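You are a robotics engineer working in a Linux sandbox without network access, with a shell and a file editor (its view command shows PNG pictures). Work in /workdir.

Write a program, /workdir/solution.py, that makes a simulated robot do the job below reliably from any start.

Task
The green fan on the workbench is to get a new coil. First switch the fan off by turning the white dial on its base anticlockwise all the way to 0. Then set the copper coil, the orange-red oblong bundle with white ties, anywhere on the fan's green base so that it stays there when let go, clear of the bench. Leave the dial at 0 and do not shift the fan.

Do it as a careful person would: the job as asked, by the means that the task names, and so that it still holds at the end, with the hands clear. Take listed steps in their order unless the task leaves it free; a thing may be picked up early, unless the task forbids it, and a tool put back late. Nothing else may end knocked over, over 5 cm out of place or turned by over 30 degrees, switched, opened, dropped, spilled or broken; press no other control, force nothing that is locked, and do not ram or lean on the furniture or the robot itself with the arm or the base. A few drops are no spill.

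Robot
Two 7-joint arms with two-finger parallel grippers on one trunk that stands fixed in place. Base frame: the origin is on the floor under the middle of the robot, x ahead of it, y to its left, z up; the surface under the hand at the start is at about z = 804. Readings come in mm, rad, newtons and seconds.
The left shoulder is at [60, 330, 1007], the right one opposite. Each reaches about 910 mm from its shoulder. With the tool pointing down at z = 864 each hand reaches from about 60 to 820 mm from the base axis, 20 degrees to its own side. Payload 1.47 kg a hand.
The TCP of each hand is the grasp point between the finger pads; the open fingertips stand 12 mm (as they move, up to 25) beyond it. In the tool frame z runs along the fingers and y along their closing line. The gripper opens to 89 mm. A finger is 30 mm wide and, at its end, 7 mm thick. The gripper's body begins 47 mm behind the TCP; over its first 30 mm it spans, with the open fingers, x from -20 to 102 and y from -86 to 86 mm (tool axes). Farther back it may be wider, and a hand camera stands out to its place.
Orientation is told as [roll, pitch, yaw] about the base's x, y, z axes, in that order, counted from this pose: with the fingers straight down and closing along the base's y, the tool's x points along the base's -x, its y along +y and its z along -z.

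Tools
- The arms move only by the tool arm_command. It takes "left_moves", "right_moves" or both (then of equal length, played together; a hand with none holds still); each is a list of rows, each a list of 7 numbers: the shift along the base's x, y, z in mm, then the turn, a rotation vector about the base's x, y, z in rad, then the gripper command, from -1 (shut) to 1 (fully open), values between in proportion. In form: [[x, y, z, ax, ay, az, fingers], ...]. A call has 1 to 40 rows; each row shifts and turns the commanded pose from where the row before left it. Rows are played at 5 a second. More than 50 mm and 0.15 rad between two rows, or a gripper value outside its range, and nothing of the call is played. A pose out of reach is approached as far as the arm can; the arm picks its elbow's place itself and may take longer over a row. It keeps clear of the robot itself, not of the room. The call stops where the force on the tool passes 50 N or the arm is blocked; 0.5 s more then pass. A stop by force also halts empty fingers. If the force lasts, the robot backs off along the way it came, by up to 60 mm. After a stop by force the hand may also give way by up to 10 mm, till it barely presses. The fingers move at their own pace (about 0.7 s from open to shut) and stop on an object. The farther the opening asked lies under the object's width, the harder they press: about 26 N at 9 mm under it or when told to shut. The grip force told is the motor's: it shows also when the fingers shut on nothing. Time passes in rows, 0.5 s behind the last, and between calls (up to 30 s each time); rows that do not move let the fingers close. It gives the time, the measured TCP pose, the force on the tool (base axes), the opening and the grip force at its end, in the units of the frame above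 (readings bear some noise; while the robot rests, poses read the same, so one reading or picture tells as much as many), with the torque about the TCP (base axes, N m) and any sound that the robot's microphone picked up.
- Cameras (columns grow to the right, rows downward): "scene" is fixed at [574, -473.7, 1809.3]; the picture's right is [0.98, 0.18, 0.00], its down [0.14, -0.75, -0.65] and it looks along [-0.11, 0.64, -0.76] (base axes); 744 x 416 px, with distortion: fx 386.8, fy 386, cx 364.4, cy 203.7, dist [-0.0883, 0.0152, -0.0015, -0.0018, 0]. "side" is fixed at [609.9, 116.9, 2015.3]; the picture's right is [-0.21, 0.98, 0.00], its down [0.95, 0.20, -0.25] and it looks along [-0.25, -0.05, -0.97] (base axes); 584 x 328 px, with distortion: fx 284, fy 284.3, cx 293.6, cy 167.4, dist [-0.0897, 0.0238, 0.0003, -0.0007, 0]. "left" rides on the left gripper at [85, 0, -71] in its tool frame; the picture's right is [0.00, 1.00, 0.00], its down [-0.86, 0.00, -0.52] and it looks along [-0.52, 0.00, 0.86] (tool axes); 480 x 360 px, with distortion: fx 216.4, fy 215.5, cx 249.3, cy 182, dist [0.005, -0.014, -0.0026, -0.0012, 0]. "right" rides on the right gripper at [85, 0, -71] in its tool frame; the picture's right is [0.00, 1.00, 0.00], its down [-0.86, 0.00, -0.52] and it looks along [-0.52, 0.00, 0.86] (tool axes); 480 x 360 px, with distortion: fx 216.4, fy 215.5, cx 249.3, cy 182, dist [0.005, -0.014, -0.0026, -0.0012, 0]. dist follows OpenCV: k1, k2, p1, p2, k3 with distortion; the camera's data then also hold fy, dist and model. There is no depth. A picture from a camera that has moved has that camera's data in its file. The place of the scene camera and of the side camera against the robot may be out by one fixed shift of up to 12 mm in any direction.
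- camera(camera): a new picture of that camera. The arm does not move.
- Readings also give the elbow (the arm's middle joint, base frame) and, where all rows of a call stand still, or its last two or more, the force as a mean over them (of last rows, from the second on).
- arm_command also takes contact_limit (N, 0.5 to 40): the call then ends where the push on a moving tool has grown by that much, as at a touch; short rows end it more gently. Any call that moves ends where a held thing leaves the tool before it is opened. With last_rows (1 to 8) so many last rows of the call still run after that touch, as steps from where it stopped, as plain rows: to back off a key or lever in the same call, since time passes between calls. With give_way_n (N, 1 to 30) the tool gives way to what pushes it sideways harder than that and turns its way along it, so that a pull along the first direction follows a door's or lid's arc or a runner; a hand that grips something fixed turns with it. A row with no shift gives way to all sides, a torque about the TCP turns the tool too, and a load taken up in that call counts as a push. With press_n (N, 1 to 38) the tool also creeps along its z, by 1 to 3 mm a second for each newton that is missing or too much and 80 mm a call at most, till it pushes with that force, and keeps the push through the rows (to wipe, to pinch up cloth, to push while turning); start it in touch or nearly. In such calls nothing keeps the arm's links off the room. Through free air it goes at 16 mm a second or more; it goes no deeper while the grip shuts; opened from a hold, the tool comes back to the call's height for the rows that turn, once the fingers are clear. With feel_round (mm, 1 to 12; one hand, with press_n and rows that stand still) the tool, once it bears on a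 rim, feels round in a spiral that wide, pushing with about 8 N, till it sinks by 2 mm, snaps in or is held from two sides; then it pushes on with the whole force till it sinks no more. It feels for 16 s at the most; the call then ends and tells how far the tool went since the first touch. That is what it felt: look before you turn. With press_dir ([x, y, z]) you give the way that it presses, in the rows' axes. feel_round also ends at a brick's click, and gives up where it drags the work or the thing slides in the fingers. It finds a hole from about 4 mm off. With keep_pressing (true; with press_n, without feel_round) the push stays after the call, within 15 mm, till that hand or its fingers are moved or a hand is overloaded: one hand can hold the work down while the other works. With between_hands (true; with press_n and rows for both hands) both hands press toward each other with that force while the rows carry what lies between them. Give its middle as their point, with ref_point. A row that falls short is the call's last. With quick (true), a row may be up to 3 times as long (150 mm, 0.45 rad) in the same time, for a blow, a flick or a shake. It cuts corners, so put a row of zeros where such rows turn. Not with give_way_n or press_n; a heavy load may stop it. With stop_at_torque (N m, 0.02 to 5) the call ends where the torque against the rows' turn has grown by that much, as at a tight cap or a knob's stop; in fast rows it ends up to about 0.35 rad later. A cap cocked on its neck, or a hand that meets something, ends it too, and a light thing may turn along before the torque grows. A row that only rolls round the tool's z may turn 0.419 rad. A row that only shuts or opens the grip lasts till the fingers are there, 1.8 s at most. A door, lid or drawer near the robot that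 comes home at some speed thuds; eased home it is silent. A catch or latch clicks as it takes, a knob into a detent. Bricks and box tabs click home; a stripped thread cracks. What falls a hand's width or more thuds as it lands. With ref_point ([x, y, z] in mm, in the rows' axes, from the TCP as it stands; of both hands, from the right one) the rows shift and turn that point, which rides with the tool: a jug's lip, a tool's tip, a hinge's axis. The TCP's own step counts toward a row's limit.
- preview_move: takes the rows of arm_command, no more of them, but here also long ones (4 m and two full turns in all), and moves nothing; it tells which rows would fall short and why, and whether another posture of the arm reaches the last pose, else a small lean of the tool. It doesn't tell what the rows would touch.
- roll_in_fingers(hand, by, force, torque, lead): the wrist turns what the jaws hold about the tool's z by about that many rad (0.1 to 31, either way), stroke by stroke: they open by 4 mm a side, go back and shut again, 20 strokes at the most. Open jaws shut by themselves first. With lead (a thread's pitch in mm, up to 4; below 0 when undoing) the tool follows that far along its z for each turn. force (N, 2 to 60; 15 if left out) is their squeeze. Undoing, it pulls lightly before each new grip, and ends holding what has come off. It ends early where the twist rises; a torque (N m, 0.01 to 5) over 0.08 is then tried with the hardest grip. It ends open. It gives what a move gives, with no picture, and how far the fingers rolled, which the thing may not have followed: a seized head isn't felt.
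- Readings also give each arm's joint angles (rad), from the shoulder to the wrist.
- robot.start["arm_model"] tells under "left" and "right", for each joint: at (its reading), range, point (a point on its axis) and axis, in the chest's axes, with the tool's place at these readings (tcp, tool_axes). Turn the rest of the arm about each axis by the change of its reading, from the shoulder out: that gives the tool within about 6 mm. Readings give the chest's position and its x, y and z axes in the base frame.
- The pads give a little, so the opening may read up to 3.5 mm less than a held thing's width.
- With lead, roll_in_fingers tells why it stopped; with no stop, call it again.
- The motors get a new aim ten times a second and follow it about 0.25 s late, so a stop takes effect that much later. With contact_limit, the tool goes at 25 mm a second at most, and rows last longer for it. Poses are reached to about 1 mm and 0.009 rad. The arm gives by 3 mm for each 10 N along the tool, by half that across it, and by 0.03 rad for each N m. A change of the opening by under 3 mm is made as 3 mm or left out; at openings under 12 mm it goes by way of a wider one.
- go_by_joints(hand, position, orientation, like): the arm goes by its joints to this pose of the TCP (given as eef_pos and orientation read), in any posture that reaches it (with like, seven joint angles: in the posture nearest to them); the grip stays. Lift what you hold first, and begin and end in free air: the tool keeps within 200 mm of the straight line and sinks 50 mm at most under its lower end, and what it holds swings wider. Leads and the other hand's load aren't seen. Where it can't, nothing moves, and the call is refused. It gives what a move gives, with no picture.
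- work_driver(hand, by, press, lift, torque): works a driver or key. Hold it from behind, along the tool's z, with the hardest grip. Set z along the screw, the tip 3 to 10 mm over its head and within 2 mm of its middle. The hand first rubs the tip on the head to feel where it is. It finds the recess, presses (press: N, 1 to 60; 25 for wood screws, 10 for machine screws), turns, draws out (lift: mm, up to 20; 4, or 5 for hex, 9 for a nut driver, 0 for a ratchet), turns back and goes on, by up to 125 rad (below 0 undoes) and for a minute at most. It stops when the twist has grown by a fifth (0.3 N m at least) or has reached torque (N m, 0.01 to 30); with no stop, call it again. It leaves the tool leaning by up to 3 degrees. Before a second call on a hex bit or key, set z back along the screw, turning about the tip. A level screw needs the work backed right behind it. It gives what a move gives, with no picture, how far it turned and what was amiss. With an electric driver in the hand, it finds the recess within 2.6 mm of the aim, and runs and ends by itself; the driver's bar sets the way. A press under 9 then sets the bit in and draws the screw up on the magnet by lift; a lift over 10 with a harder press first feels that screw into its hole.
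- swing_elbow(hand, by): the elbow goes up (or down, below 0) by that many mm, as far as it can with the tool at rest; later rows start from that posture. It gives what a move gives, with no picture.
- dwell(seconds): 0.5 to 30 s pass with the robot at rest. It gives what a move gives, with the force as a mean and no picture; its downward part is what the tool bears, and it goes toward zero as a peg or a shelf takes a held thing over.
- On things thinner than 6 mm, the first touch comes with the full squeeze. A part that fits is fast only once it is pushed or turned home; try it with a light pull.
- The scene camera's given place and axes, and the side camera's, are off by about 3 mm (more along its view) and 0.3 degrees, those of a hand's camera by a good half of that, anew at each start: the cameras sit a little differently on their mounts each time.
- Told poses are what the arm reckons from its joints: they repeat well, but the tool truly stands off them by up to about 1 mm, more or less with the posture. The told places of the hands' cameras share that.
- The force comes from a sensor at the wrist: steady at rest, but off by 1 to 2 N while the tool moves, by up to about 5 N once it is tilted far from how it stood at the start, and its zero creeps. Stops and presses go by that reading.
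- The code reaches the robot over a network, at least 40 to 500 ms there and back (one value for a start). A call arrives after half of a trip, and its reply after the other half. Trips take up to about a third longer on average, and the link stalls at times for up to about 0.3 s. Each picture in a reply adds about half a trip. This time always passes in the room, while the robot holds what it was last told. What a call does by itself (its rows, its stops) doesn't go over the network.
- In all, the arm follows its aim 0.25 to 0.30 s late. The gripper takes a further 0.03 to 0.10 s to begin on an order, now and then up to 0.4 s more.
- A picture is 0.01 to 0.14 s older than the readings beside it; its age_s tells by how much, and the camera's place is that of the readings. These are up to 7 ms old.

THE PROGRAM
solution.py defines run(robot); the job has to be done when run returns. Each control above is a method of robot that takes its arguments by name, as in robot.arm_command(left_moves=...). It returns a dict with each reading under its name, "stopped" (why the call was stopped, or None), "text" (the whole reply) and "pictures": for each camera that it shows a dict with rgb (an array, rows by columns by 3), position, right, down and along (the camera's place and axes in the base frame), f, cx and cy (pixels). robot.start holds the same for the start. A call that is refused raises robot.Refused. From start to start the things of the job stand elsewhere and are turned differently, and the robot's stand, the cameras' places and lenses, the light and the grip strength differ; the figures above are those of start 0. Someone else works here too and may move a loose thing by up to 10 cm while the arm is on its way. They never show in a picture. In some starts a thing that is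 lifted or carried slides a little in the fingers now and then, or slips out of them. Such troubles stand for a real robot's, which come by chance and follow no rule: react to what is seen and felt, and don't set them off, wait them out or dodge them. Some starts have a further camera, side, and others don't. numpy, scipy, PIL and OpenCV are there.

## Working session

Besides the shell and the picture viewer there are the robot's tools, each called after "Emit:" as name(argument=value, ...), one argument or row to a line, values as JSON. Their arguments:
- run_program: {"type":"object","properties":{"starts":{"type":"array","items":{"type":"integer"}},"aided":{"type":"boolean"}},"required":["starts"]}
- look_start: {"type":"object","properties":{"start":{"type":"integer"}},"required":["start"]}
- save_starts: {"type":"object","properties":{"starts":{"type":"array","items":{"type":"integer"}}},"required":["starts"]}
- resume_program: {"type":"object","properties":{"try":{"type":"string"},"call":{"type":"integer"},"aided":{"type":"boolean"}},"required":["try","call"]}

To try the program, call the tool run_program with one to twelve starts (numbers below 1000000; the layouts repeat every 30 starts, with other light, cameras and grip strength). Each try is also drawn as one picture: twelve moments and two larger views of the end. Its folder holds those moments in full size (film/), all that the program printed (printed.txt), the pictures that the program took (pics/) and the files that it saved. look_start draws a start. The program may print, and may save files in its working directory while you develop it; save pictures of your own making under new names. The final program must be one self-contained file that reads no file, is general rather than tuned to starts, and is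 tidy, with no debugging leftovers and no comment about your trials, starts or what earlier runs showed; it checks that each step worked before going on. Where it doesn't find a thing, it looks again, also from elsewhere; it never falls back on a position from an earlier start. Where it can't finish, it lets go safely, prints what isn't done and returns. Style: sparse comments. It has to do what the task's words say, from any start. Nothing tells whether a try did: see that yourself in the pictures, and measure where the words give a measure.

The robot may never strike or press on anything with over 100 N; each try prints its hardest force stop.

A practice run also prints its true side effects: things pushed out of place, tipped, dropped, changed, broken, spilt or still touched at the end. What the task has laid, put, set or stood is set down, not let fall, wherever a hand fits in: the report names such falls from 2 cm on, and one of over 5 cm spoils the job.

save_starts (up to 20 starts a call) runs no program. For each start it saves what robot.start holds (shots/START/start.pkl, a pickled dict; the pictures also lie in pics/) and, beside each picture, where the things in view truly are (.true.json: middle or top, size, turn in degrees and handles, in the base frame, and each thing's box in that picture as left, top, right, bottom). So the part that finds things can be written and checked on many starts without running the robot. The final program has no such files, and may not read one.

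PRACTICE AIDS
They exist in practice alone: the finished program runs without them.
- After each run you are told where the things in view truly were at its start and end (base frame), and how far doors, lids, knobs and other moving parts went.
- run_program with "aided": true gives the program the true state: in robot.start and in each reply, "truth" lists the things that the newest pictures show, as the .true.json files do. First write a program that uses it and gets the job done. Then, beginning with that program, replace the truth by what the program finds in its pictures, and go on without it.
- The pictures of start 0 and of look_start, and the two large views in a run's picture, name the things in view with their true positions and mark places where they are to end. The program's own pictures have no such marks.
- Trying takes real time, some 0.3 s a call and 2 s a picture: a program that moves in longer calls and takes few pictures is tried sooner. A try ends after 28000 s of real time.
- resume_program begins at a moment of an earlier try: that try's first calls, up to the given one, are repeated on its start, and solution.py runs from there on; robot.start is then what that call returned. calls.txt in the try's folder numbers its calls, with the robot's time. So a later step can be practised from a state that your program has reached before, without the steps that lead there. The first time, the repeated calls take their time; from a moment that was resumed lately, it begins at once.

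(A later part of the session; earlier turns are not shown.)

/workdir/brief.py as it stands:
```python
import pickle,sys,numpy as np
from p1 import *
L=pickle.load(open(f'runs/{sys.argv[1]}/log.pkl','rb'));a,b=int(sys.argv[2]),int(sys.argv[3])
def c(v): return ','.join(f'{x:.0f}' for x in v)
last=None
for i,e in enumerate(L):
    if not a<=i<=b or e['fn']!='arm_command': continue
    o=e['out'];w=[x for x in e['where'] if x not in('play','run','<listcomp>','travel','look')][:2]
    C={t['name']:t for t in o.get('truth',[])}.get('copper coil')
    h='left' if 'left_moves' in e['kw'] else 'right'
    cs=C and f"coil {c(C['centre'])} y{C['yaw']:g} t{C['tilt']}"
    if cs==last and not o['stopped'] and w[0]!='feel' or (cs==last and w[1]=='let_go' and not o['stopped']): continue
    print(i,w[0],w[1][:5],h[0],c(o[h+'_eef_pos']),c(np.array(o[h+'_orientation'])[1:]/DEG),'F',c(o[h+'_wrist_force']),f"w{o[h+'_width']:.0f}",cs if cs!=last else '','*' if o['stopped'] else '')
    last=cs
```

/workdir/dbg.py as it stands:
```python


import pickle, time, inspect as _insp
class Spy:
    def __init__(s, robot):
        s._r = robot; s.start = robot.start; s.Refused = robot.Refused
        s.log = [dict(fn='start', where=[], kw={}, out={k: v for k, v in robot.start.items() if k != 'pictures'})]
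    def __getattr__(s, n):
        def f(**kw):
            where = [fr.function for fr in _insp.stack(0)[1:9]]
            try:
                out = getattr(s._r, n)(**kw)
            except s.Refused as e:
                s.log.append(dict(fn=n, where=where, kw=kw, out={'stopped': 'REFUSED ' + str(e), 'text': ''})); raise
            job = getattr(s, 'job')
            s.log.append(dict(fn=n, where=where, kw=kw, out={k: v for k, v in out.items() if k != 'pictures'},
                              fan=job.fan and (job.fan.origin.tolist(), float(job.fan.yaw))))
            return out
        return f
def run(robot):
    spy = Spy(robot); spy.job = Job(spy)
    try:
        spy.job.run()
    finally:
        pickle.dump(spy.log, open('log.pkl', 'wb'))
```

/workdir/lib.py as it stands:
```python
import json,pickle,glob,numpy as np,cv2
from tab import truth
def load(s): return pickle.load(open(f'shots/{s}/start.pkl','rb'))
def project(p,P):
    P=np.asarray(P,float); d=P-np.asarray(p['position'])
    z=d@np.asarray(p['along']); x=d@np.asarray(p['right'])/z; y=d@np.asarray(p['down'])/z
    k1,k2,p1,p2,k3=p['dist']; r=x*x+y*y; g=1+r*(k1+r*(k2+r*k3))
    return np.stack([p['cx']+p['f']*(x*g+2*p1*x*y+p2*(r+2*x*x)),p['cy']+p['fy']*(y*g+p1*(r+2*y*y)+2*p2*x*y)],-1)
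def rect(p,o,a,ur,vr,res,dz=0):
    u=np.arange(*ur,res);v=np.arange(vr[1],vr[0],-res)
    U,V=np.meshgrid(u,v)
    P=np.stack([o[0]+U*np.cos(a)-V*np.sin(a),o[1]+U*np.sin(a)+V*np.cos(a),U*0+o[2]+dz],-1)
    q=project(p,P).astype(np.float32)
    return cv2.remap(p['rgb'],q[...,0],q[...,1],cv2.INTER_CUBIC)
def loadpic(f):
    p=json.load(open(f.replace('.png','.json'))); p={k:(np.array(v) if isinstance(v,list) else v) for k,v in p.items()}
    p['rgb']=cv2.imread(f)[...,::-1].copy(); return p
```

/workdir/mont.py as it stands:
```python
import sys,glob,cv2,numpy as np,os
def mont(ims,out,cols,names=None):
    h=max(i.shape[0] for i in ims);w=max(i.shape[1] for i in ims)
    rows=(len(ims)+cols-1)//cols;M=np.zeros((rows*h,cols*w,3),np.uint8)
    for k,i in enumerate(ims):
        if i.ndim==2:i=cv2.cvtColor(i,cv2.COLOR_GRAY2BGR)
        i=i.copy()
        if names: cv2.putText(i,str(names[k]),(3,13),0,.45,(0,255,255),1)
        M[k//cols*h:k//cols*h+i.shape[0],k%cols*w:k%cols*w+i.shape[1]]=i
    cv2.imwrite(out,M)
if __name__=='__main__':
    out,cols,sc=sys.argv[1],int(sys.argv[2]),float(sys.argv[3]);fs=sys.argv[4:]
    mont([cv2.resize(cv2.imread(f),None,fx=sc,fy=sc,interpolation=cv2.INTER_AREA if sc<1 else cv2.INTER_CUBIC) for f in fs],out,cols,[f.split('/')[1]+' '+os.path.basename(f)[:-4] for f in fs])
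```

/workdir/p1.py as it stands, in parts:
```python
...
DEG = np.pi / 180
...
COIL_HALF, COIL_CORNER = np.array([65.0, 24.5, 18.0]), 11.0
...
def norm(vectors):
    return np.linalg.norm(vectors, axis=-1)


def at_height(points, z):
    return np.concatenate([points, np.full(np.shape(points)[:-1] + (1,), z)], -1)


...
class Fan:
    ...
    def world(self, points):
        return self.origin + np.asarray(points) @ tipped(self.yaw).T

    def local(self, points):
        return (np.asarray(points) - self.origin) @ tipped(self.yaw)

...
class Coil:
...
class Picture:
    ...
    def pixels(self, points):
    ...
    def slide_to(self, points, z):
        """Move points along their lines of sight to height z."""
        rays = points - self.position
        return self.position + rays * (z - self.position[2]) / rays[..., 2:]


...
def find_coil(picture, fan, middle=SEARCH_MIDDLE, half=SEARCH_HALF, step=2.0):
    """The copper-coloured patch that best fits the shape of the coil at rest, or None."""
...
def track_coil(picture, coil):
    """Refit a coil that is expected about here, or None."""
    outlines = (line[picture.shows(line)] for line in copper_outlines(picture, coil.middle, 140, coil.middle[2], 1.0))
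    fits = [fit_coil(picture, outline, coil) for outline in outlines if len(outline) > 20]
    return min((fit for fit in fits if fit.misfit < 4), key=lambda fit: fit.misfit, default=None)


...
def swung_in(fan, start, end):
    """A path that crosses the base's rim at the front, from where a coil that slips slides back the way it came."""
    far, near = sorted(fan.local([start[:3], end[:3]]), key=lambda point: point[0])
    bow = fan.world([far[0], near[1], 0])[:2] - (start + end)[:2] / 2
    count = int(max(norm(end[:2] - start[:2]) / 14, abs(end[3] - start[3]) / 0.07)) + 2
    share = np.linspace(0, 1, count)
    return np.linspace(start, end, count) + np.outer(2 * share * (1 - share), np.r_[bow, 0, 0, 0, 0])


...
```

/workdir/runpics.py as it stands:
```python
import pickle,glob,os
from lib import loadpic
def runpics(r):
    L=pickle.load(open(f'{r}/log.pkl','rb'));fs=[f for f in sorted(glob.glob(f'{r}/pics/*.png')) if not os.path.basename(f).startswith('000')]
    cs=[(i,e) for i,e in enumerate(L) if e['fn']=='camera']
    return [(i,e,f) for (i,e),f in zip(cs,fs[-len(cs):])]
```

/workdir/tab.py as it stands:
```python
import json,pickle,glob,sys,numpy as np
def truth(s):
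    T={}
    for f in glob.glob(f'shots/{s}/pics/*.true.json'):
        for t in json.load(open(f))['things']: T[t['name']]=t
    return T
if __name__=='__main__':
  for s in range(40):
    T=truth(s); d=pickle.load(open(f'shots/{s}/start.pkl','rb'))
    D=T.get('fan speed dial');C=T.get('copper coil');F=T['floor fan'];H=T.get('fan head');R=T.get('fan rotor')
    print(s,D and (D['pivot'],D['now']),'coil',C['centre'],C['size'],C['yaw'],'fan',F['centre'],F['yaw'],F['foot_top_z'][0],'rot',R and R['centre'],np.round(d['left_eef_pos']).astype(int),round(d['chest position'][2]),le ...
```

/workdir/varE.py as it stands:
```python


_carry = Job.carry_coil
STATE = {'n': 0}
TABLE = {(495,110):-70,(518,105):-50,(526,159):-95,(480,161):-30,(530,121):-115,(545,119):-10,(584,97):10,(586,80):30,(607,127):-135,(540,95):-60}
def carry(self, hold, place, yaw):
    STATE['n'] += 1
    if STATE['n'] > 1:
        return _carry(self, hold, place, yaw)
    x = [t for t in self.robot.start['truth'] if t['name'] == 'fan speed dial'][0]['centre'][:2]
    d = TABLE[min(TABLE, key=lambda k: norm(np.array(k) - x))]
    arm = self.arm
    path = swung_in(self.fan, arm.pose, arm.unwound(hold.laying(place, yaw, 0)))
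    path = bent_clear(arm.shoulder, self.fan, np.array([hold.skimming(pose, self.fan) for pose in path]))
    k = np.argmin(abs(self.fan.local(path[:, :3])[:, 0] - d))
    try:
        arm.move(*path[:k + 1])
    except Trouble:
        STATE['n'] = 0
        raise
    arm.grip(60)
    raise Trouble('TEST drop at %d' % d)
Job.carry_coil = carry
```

Emit:
run_program(
  starts=[0,3,5,9,10,16,14,19,2,28],
  aided=true,
)

```text
start 0: the program ran to its end; ended at 173 s after 84 calls; force stops 0; side effects: none; picture: runs/021_start0/film.png
truly, at the start (base frame, mm): fan speed dial middle [495.0, 110.0, 870.0], turned to 80.0 degrees (shut 0.0, open 120.0); copper coil middle [455.0, -141.0, 822.0], turned -69.0 degrees; floor fan middle [543.0, 160.0, 1003.0], turned 111.0 degrees; fan rotor middle [641.0, 188.0, 1339.0], turned to 44766.7 degrees (shut 0.0, open 360.0); fan head middle [663.0, 256.0, 1307.0], turned to -0.2 degrees (shut 0.0, open -24.0)
truly, at the end (base frame, mm): fan speed dial middle [495.0, 110.0, 870.0], turned to 0.0 degrees (shut 0.0, open 120.0); copper coil middle [541.0, 161.0, 880.0], turned -111.0 degrees; floor fan middle [543.0, 160.0, 1003.0], turned 111.0 degrees; fan rotor middle [641.0, 188.0, 1339.0], turned to 311815.9 degrees (shut 0.0, open 360.0); fan head middle [663.0, 256.0, 1307.0], turned to -0.2 degrees (shut 0.0, open -24.0)
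truly, parts that move: fan speed dial turns from 0 (shut) to 120 (open) degrees: 80 at the start, 0 to 80.1 on the way, 0 at the end; fan rotor turns from 0 (shut) to 360 (open) degrees: 44766.7 at the start, 44766.7 to 311816 on the way, 311816 at the end; fan head turns from 0 (shut) to -24 (open) degrees: -0.2 at the start, -0.2 to -0.2 on the way, -0.2 at the end; left bench drawer slides from 0 (shut) to 320 (open) mm: 0 at the start, 0 to 0 on the way, 0 at the end
Setback: TEST drop at -70
The dial is at 0.
The coil lies on the fan's base.

start 3: the program ran to its end; ended at 129 s after 76 calls; force stops 0; side effects: none; picture: runs/021_start3/film.png
truly, at the start (base frame, mm): fan speed dial middle [518.0, 105.0, 869.0], turned to 80.0 degrees (shut 0.0, open 120.0); copper coil middle [450.0, -133.0, 820.0], turned -29.0 degrees; floor fan middle [580.0, 137.0, 1002.0], turned 93.0 degrees; fan rotor middle [681.0, 133.0, 1338.0], turned to 45308.4 degrees (shut 0.0, open 360.0)
truly, at the end (base frame, mm): fan speed dial middle [518.0, 105.0, 869.0], turned to 0.0 degrees (shut 0.0, open 120.0); copper coil middle [578.0, 138.0, 878.0], turned 51.0 degrees; floor fan middle [580.0, 137.0, 1002.0], turned 93.0 degrees
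truly, parts that move: fan speed dial turns from 0 (shut) to 120 (open) degrees: 80 at the start, 0 to 80 on the way, 0 at the end; fan rotor turns from 0 (shut) to 360 (open) degrees: 45308.4 at the start, 45308.4 to 276114 on the way, 276114 at the end; left bench drawer slides from 0 (shut) to 320 (open) mm: 0 at the start, 0 to 0 on the way, 0 at the end; fan head turns from 0 (shut) to -24 (open) degrees: -0.2 at the start, -0.2 to -0.2 on the way, -0.2 at the end
Setback: TEST drop at -50
The dial is at 0.
The coil lies on the fan's base.

start 5: the program ran to its end; ended at 123 s after 78 calls; force stops 0; side effects: none; picture: runs/021_start5/film.png
truly, at the start (base frame, mm): fan speed dial middle [526.0, 159.0, 857.0], turned to 80.0 degrees (shut 0.0, open 120.0); copper coil middle [470.0, -137.0, 808.0], turned 166.0 degrees; floor fan middle [586.0, 195.0, 990.0], turned 96.0 degrees; fan rotor middle [687.0, 196.0, 1326.0], turned to 44646.3 degrees (shut 0.0, open 360.0)
truly, at the end (base frame, mm): fan speed dial middle [526.0, 159.0, 857.0], turned to 0.0 degrees (shut 0.0, open 120.0); copper coil middle [581.0, 199.0, 872.0], turned -132.0 degrees; floor fan middle [586.0, 195.0, 990.0], turned 96.0 degrees; fan rotor middle [687.0, 196.0, 1326.0], turned to 258310.1 degrees (shut 0.0, open 360.0)
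truly, parts that move: fan speed dial turns from 0 (shut) to 120 (open) degrees: 80 at the start, -0 to 80 on the way, 0 at the end; fan rotor turns from 0 (shut) to 360 (open) degrees: 44646.3 at the start, 44646.3 to 258310 on the way, 258310 at the end; left bench drawer slides from 0 (shut) to 320 (open) mm: 0 at the start, 0 to 0 on the way, 0 at the end; fan head turns from 0 (shut) to -24 (open) degrees: -0.2 at the start, -0.2 to -0.2 on the way, -0.2 at the end
Setback: TEST drop at -95
The dial is at 0.
The coil lies on the fan's base.

start 9: the program ran to its end; ended at 154 s after 103 calls; force stops 0; side effects: none; picture: runs/021_start9/film.png
truly, at the start (base frame, mm): fan speed dial middle [480.0, 161.0, 868.0], turned to 80.0 degrees (shut 0.0, open 120.0); copper coil middle [388.0, -132.0, 819.0], turned 175.0 degrees; floor fan middle [531.0, 208.0, 1001.0], turned 107.0 degrees; fan rotor middle [630.0, 229.0, 1336.0], turned to 45970.5 degrees (shut 0.0, open 360.0); fan head middle [657.0, 295.0, 1304.0], turned to -0.2 degrees (shut 0.0, open -24.0)
truly, at the end (base frame, mm): fan speed dial middle [480.0, 161.0, 868.0], turned to 0.0 degrees (shut 0.0, open 120.0); copper coil middle [526.0, 211.0, 883.0], turned -106.0 degrees; floor fan middle [531.0, 208.0, 1001.0], turned 107.0 degrees; fan rotor middle [630.0, 229.0, 1336.0], turned to 256413.1 degrees (shut 0.0, open 360.0); fan head middle [657.0, 295.0, 1304.0], turned to -0.2 degrees (shut 0.0, open -24.0)
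truly, parts that move: fan speed dial turns from 0 (shut) to 120 (open) degrees: 80 at the start, -0 to 80 on the way, 0 at the end; fan rotor turns from 0 (shut) to 360 (open) degrees: 45970.5 at the start, 45970.5 to 256413 on the way, 256413 at the end; fan head turns from 0 (shut) to -24 (open) degrees: -0.2 at the start, -0.2 to -0.2 on the way, -0.2 at the end; left bench drawer slides from 0 (shut) to 320 (open) mm: 0 at the start, 0 to 0 on the way, 0 at the end; middle bench drawer slides from 0 (shut) to 320 (open) mm: 0 at the start, 0 to 0 on the way, 0 at the end
Setback: TEST drop at -30
Setback: stopped in row 4 (left hand): the held thing left the tool; the commanded pose is now the measured one
The dial is at 0.
The coil lies on the fan's base.

start 10: the program ran to its end; ended at 116 s after 78 calls; force stops 0; side effects: none; picture: runs/021_start10/film.png
truly, at the start (base frame, mm): fan speed dial middle [530.0, 121.0, 873.0], turned to 80.0 degrees (shut 0.0, open 120.0); copper coil middle [375.0, -98.0, 824.0], turned -1.0 degrees; floor fan middle [593.0, 150.0, 1006.0], turned 90.0 degrees; fan rotor middle [694.0, 142.0, 1341.0], turned to 44887.0 degrees (shut 0.0, open 360.0)
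truly, at the end (base frame, mm): fan speed dial middle [530.0, 121.0, 873.0], turned to 0.0 degrees (shut 0.0, open 120.0); copper coil middle [590.0, 152.0, 888.0], turned 25.0 degrees; floor fan middle [593.0, 150.0, 1006.0], turned 90.0 degrees
truly, parts that move: fan speed dial turns from 0 (shut) to 120 (open) degrees: 80 at the start, 0 to 80 on the way, 0 at the end; fan rotor turns from 0 (shut) to 360 (open) degrees: 44887 at the start, 44887 to 255352 on the way, 255352 at the end; left bench drawer slides from 0 (shut) to 320 (open) mm: 0 at the start, 0 to 0 on the way, 0 at the end; fan head turns from 0 (shut) to -24 (open) degrees: -0.2 at the start, -0.2 to -0.2 on the way, -0.2 at the end
Setback: TEST drop at -115
The dial is at 0.
The coil lies on the fan's base.

start 16: the program ran to its end; ended at 254 s after 131 calls; force stops 0; side effects: none; picture: runs/021_start16/film.png
truly, at the start (base frame, mm): fan speed dial middle [545.0, 119.0, 859.0], turned to 80.0 degrees (shut 0.0, open 120.0); copper coil middle [432.0, -200.0, 810.0], turned 61.0 degrees; floor fan middle [606.0, 152.0, 992.0], turned 93.0 degrees; fan rotor middle [707.0, 149.0, 1328.0], turned to 44887.0 degrees (shut 0.0, open 360.0)
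truly, at the end (base frame, mm): fan speed dial middle [545.0, 119.0, 859.0], turned to 0.2 degrees (shut 0.0, open 120.0); copper coil middle [605.0, 154.0, 868.0], turned 50.0 degrees; floor fan middle [606.0, 152.0, 992.0], turned 93.0 degrees
truly, parts that move: fan speed dial turns from 0 (shut) to 120 (open) degrees: 80 at the start, 0 to 80 on the way, 0.2 at the end; fan rotor turns from 0 (shut) to 360 (open) degrees: 44887 at the start, 44887 to 307486 on the way, 307486 at the end; left bench drawer slides from 0 (shut) to 320 (open) mm: 0 at the start, 0 to 0 on the way, 0 at the end; fan head turns from 0 (shut) to -24 (open) degrees: -0.2 at the start, -0.2 to -0.2 on the way, -0.2 at the end
Setback: stopped in row 9 (left hand): the held thing left the tool; the commanded pose is now the measured one
Setback: the coil slid in the fingers
Setback: TEST drop at -10
The dial is at 0.
The coil lies on the fan's base.

start 14: the program ran to its end; ended at 139 s after 78 calls; force stops 0; side effects: none; picture: runs/021_start14/film.png
truly, at the start (base frame, mm): fan speed dial middle [584.0, 97.0, 873.0], turned to 80.0 degrees (shut 0.0, open 120.0); copper coil middle [330.0, -20.0, 824.0], turned 157.0 degrees; floor fan middle [652.0, 111.0, 1006.0], turned 76.0 degrees
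truly, at the end (base frame, mm): fan speed dial middle [584.0, 97.0, 873.0], turned to 0.0 degrees (shut 0.0, open 120.0); copper coil middle [650.0, 113.0, 888.0], turned 12.0 degrees; floor fan middle [652.0, 111.0, 1006.0], turned 76.0 degrees
truly, parts that move: fan speed dial turns from 0 (shut) to 120 (open) degrees: 80 at the start, 0 to 80 on the way, 0 at the end; left bench drawer slides from 0 (shut) to 320 (open) mm: 0 at the start, 0 to 0 on the way, 0 at the end; fan rotor turns from 0 (shut) to 360 (open) degrees: 93396.1 at the start, 93396.1 to 306128 on the way, 306128 at the end; fan head turns from 0 (shut) to -24 (open) degrees: -0.2 at the start, -0.2 to -0.2 on the way, -0.2 at the end
Setback: TEST drop at 10
The dial is at 0.
The coil lies on the fan's base.

start 19: the program ran to its end; ended at 211 s after 110 calls; force stops 0; side effects: none; picture: runs/021_start19/film.png
truly, at the start (base frame, mm): fan speed dial middle [586.0, 80.0, 867.0], turned to 80.0 degrees (shut 0.0, open 120.0); copper coil middle [390.0, -174.0, 818.0], turned -148.0 degrees; floor fan middle [654.0, 95.0, 1000.0], turned 78.0 degrees
truly, at the end (base frame, mm): fan speed dial middle [586.0, 80.0, 867.0], turned to 0.0 degrees (shut 0.0, open 120.0); copper coil middle [651.0, 98.0, 876.0], turned -144.0 degrees; floor fan middle [654.0, 95.0, 1000.0], turned 78.0 degrees
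truly, parts that move: fan speed dial turns from 0 (shut) to 120 (open) degrees: 80 at the start, -0 to 80 on the way, 0 at the end; left bench drawer slides from 0 (shut) to 320 (open) mm: 0 at the start, 0 to 0 on the way, 0 at the end; fan rotor turns from 0 (shut) to 360 (open) degrees: 97428.1 at the start, 97428.1 to 316349 on the way, 316349 at the end; fan head turns from 0 (shut) to -24 (open) degrees: -0.2 at the start, -0.2 to -0.2 on the way, -0.2 at the end
Setback: TEST drop at 30
The dial is at 0.
The coil lies on the fan's base.

start 2: the program ran to its end; ended at 149 s after 81 calls; force stops 0; side effects: none; picture: runs/021_start2/film.png
truly, at the start (base frame, mm): fan speed dial middle [607.0, 127.0, 874.0], turned to 80.0 degrees (shut 0.0, open 120.0); copper coil middle [362.0, -21.0, 826.0], turned -172.0 degrees; floor fan middle [675.0, 144.0, 1007.0], turned 80.0 degrees
truly, at the end (base frame, mm): fan speed dial middle [607.0, 127.0, 874.0], turned to 0.0 degrees (shut 0.0, open 120.0); copper coil middle [671.0, 149.0, 890.0], turned -151.0 degrees; floor fan middle [675.0, 144.0, 1007.0], turned 80.0 degrees
truly, parts that move: fan speed dial turns from 0 (shut) to 120 (open) degrees: 80 at the start, 0 to 80 on the way, 0 at the end; left bench drawer slides from 0 (shut) to 320 (open) mm: 0 at the start, 0 to 0 on the way, 0 at the end; fan rotor turns from 0 (shut) to 360 (open) degrees: 97006.9 at the start, 97006.9 to 318778 on the way, 318778 at the end; fan head turns from 0 (shut) to -24 (open) degrees: -0.2 at the start, -0.2 to -0.2 on the way, -0.2 at the end
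Setback: TEST drop at -135
The dial is at 0.
The coil lies on the fan's base.

start 28: the program ran to its end; ended at 150 s after 79 calls; force stops 0; side effects: none; picture: runs/021_start28/film.png
truly, at the start (base frame, mm): fan speed dial middle [540.0, 95.0, 859.0], turned to 80.0 degrees (shut 0.0, open 120.0); copper coil middle [340.0, -64.0, 810.0], turned -136.0 degrees; floor fan middle [603.0, 123.0, 992.0], turned 89.0 degrees; fan rotor middle [704.0, 113.0, 1327.0], turned to 44887.0 degrees (shut 0.0, open 360.0)
truly, at the end (base frame, mm): fan speed dial middle [540.0, 95.0, 859.0], turned to 0.0 degrees (shut 0.0, open 120.0); copper coil middle [603.0, 125.0, 868.0], turned -132.0 degrees; floor fan middle [603.0, 123.0, 992.0], turned 89.0 degrees
truly, parts that move: fan speed dial turns from 0 (shut) to 120 (open) degrees: 80 at the start, 0 to 80 on the way, 0 at the end; fan rotor turns from 0 (shut) to 360 (open) degrees: 44887 at the start, 44887 to 294751 on the way, 294751 at the end; left bench drawer slides from 0 (shut) to 320 (open) mm: 0 at the start, 0 to 0 on the way, 0 at the end; fan head turns from 0 (shut) to -24 (open) degrees: -0.2 at the start, -0.2 to -0.2 on the way, -0.2 at the end
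Setback: TEST drop at -60
The dial is at 0.
The coil lies on the fan's base.
```

View /workdir/runs/021_start10/film.png

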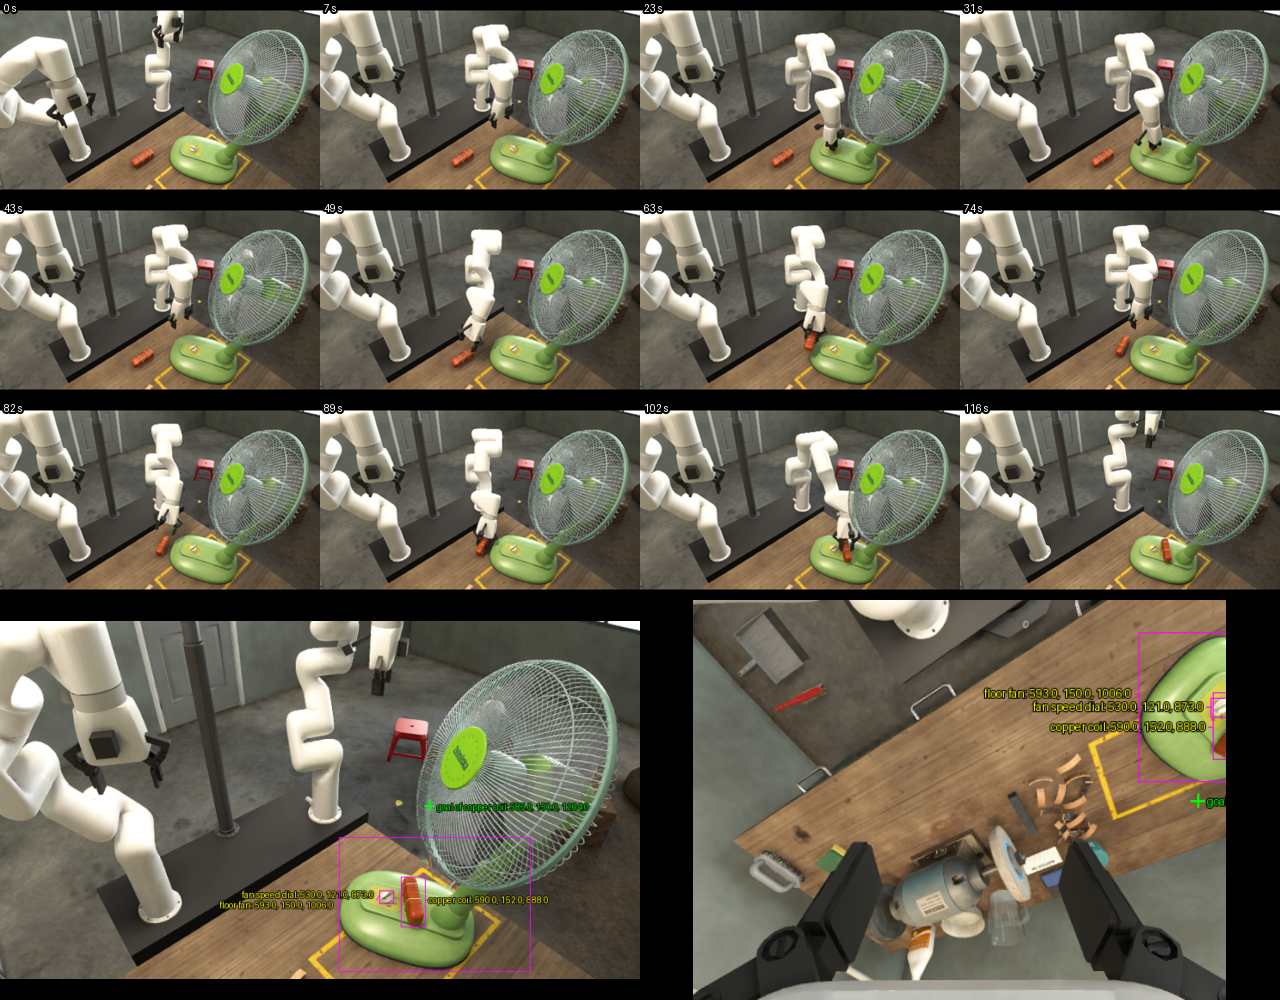

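```bash
cd /workdir && python audit.py '021*' | grep -v "^   " | sed 's/ |l Tz[^|]*/ /' | cut -c1-220; cat p1.py p2.py > solution.py; python -m pyflakes solution.py 2>&1 | head; awk 'length>120' solution.py; python - <<'EOF'
import ast,re,collections
s=open('solution.py').read();t=ast.parse(s)
names=[n.name for n in ast.walk(t) if isinstance(n,(ast.FunctionDef,ast.ClassDef))]+[x.id for n in t.body if isinstance(n,ast.Assign) for x in ast.walk(n.targets[0]) if isinstance(x,ast.Name)]+[a.name for n in t.body if isinstance(n,ast.ImportFrom) for a in n.names]
print('unused:',[n for n in names if len(re.findall(r'\b'+n+r'\b',s))<2])
print(len(s.splitlines()), re.findall(r'truth|pickle|open\(',s))
EOF
```

```text
021_start0 n85 t172 Fmax 2.8@44 |l Fz-2.6 rel[  3.  -1. -17.] tilt16>0 at[68.5 -1.3 18.2]
021_start10 n79 t116 Fmax 3.0@40 |l Fz-2.1 rel[ 0.  1. -6.] tilt90>90 at[68.  -0.5 24.3]
021_start14 n79 t139 Fmax 3.0@40 |l Fz-1.0 rel[ 0.  1. -2.] tilt90>90 at[67.1 -1.2 23.8]
021_start16 n132 t254 Fmax 4.3@93 |l Fz-3.4 rel[ 0.  1. -8.] tilt2>0 at[69.2 -1.2 17.8]
021_start19 n111 t211 Fmax 3.4@67 |l Fz-2.8 rel[ 1.  0. -2.] tilt5>0 at[-259.2 -192.4  -40.3] |l Fz-2.5 rel[ 0.  0. -1.] tilt1>0 at[66.8 -0.2 17.7]
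021_start2 n82 t149 Fmax 3.0@67 |l Fz-1.0 rel[ 0. -1. -1.] tilt90>90 at[67.2  1.9 24.2]
021_start28 n80 t150 Fmax 5.5@39 |l Fz-1.4 rel[ 0.  1. -2.] tilt2>0 at[70.3 -2.1 18. ]
021_start3 n77 t129 Fmax 3.2@37 |l Fz-2.3 rel[ 1.  0. -3.] tilt3>0 at[68.5 -1.7 17.6]
021_start5 n79 t123 Fmax 3.2@39 |l Fz-2.0 rel[ 0.  0. -2.] tilt90>90 at[67.1  3.1 23.5]
021_start9 n104 t154 Fmax 3.3@37 |l Fz-2.8 rel[ 0.  0. -3.] tilt90>90 at[67.1  1.6 24.2]
python3.13: No module named pyflakes
unused: []
904 []
```

```bash
cd /workdir && python brief.py 021_start0 42 85 | cut -c1-130; python - <<'EOF'
from p1 import *
from runpics import *
from mont import mont
np.set_printoptions(suppress=True,precision=1,linewidth=170)
r='runs/021_start0';ims=[];lab=[]
for i,e,f in runpics(r):
    if i>55 and e['kw']['camera']=='left' and 'search' not in e['where'] and 'inspect' not in e['where']:
        fan=Fan(np.array(e['fan'][0]),e['fan'][1]);p=Picture(loadpic(f))
        C={t['name']:t for t in e['out']['truth']}['copper coil']
        if e['where'][1]=='measure_coil': c=find_coil(p,fan,p.slide_to(np.array(C['centre'],float),fan.bench),240,1.)
        else: c=track_coil(p,Coil(np.array(C['centre'],float),(C['yaw']+90)*DEG,COIL_HALF))
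        print(i,e['where'][1],C['centre'],C['yaw'],C['tilt'],c and (c.middle,round(c.yaw/DEG),round(c.pitch/DEG),c.half[2],round(c.misfit,1)))
        ims.append(cv2.imread(f));lab.append(i)
mont(ims,'v/a.png',4,lab)
EOF
```

```text
42 move lift_ l 448,-142,863 30,-160 F 0,1,-2 w48 coil 455,-139,850 y-69 t0 
44 move carry l 453,61,953 28,170 F -0,1,-3 w48 coil 460,60,940 y-100 t2 
45 grip carry l 454,61,954 28,170 F 0,1,0 w60 coil 388,-4,839 y-59 t15 
67 feel reach l 383,-7,849 30,-151 F 0,0,0 w62  
69 grip lift_ l 383,-7,849 30,-151 F 0,1,1 w48 coil 388,-5,839 y-61 t16 
70 move lift_ l 383,-8,876 30,-151 F 0,0,-3 w48 coil 388,-5,867 y-61 t16 
72 move carry l 387,-3,931 28,-160 F -0,0,-2 w48 coil 392,-1,922 y-70 t15 
74 move carry l 534,164,956 30,159 F 0,0,-3 w48 coil 539,162,946 y-111 t16 
76 move lay_c l 534,164,940 30,159 F 0,0,-3 w48 coil 539,163,930 y-111 t16 
77 feel lay_c l 534,164,906 30,159 F 0,0,-3 w48 coil 538,162,897 y-111 t16 *
78 grip lay_c l 534,164,906 30,159 F -0,0,0 w60 coil 541,161,880 y-111 t0 
62 measure_coil [388.0, -4.0, 839.0] -59.0 15 (array([388.6,  -3.2, 836.8]), 29, -9, np.float64(18.0), np.float64(0.7))
65 measure_coil [388.0, -4.0, 839.0] -59.0 15 (array([388.9,  -3.7, 835.8]), 29, -7, np.float64(18.0), np.float64(0.7))
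68 reach_round_coil [388.0, -4.0, 839.0] -59.0 15 (array([384.7,  -5.5, 844.3]), 29, -10, np.float64(18.0), np.float64(0.7))
71 lift_coil [388.0, -5.0, 867.0] -61.0 16 (array([385.3,  -6.4, 870.4]), 28, -14, np.float64(18.0), np.float64(0.7))
73 carry_coil [392.0, -1.0, 922.0] -70.0 15 (array([389.3,  -1.7, 927. ]), 19, -9, np.float64(18.0), np.float64(0.5))
75 carry_coil [539.0, 162.0, 946.0] -111.0 16 (array([537.8, 162.4, 948.1]), -22, -12, np.float64(18.0), np.float64(0.6))
```

View /workdir/v/a.png

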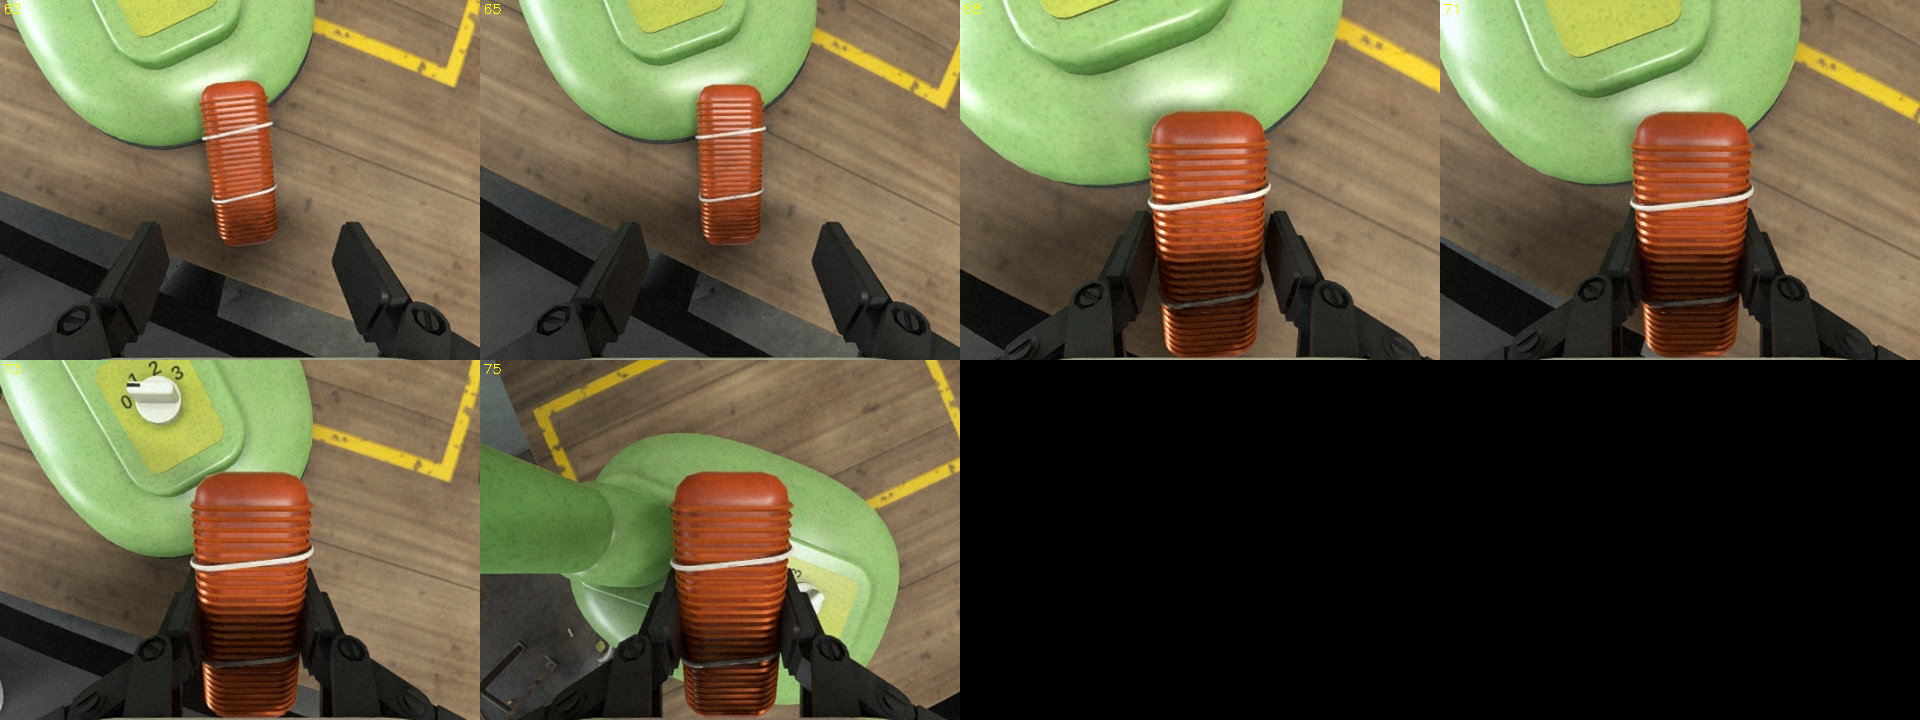

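```bash
cd /workdir && python - <<'EOF'
from p1 import *
from lib import load,truth
from mont import mont
import pickle,glob
np.set_printoptions(suppress=True,precision=0,linewidth=170)
land=[]
for r in sorted(glob.glob('runs/021*')):
    L=pickle.load(open(r+'/log.pkl','rb'))
    i=next(i for i,e in enumerate(L) if e['where'][1:3]==['grip','carry'])
    fan=Fan(np.array(L[i]['fan'][0]),L[i]['fan'][1])
    C=lambda e:next((t for t in e['out'].get('truth',[]) if t['name']=='copper coil'),None)
    a=C(L[i-1]);b=next(C(e) for e in L[i+3:] if C(e))
    print(r[5:],fan.local(a['centre']),'->',fan.local(b['centre']),b['tilt']);land.append(fan.local(b['centre']))
ims=[];lab=[]
for s in range(30):
    d=load(s);T=truth(s)
    fan=Fan(np.array(T['fan speed dial']['pivot'])-[0,0,2],(T['floor fan']['yaw']-62.1)*DEG)
    p=Picture(d['pictures']['scene'])
    xs=np.arange(100,-500,-2.5);ys=np.arange(350,-400,-2.5)
    P=fan.world(at_height(np.stack(np.meshgrid(xs,ys,indexing='ij'),-1),-58.))
    im=np.uint8(cv2.remap(p.rgb,p.pixels(P).astype(np.float32),None,cv2.INTER_LINEAR)[...,::-1]*255).copy()
    for q in land: cv2.circle(im,(int((350-q[1])/2.5),int((100-q[0])/2.5)),2,(255,255,0),-1)
    ims.append(im);lab.append(s)
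mont(ims,'v/a.png',6,lab)
EOF
```

```text
021_start0 [-61.  -7.  78.] -> [-156.    5.  -23.] 15
021_start10 [-115.  -17.   47.] -> [-166.  -10.  -34.] 90
021_start14 [16. -0. 78.] -> [58. 15. 24.] 90
021_start16 [-1. -2. 72.] -> [-1. -1. 40.] 0
021_start19 [22. -1. 75.] -> [41. -1. 22.] 10
021_start2 [-129.  -21.   37.] -> [-195.  -20.  -34.] 90
021_start28 [-53.  -4.  77.] -> [-42.  -0.  18.] 0
021_start3 [-47. -11.  73.] -> [-45.  -5.  18.] 0
021_start5 [-96. -26.  50.] -> [-186.  -20.  -35.] 90
021_start9 [-25.  -1.  72.] -> [-201.  -14.  -34.] 90
```

View /workdir/v/a.png

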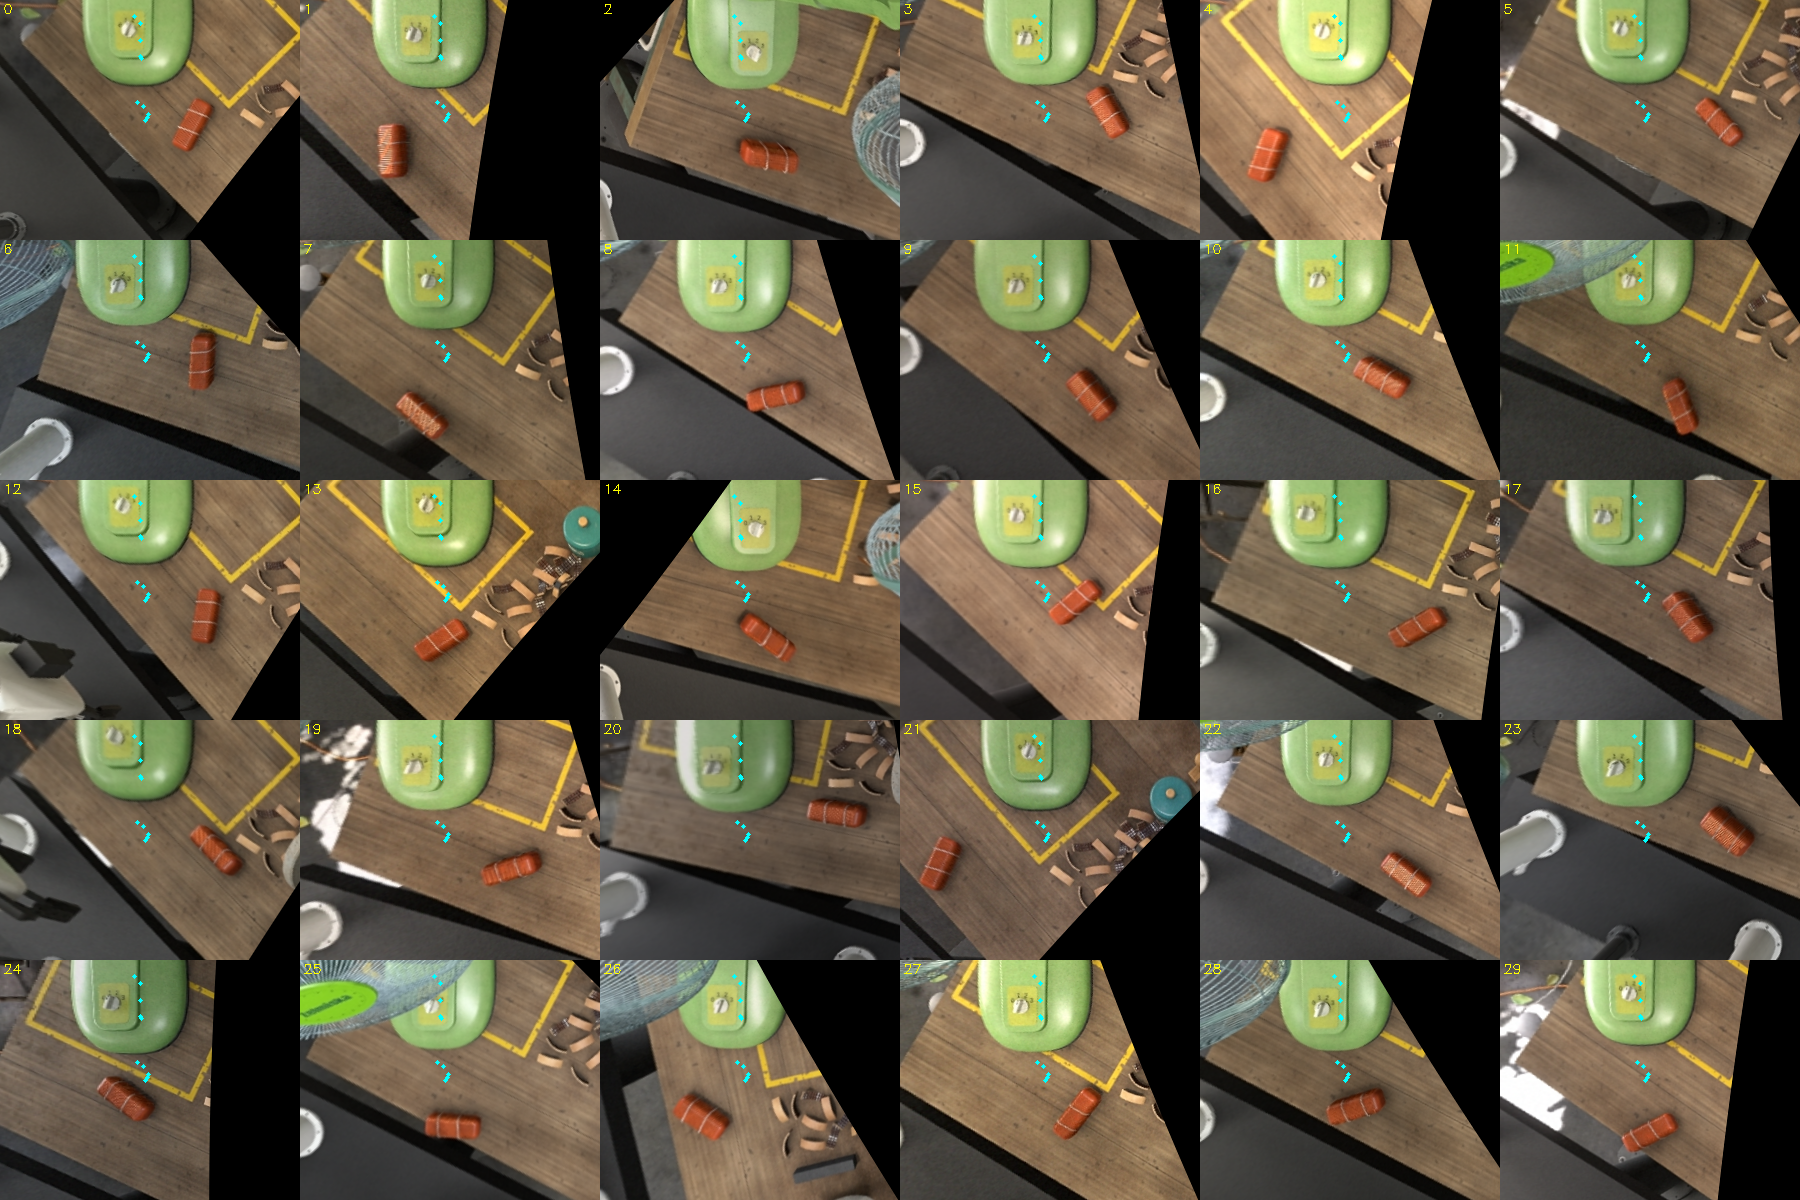

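```bash
cd /workdir && python - <<'EOF'
s=open('p1.py').read()
s=s.replace("np.outer(2 * share * (1 - share), np.r_[bow","np.outer(share * (1 - share), np.r_[bow")
s=s.replace('"""A path that crosses the base\'s rim at the front, from where a coil that slips slides back the way it came."""','"""A path that climbs the base along its slope, so that a coil that slips slides back the way it came."""')
s=s.replace("norm(end[:2] - start[:2]) / 14","norm(end[:2] - start[:2]) / 15")
open('p1.py','w').write(s)
EOF
grep -n -A8 "def swung_in" p1.py; python t2b.py | tail -8 | cut -c1-200
sed -i 's/^TABLE = .*/TABLE = {(418,139):-70,(518,105):-55,(458,122):-90,(495,110):-85,(450,113):-45,(526,159):-35,(520,72):-60,(466,202):-20}/' varE.py && cat p1.py p2.py varE.py dbg.py > solution.py
```

```text
441:def swung_in(fan, start, end):
442-    """A path that climbs the base along its slope, so that a coil that slips slides back the way it came."""
443-    far, near = sorted(fan.local([start[:3], end[:3]]), key=lambda point: point[0])
444-    bow = fan.world([far[0], near[1], 0])[:2] - (start + end)[:2] / 2
445-    count = int(max(norm(end[:2] - start[:2]) / 15, abs(end[3] - start[3]) / 0.07)) + 2
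446-    share = np.linspace(0, 1, count)
447-    return np.linspace(start, end, count) + np.outer(share * (1 - share), np.r_[bow, 0, 0, 0, 0])
448-
449-
bow {0: 196, 38: 1, 19: 1, 36: 2}
[27. 35. 37. 37. 37. 66.]
[ 7. 19. 20. 20. 20. 43.]
[324.   403.9  455.75 500.   613.   643.  ]
[230.   267.9  310.5  365.   517.05 590.  ]
[ 18.    22.9   36.    53.    88.05 105.  ]
[10. 17. 19. 20. 22. 22.]
[-202.   -59.   -25.    -4.5   51.    86. ]
```

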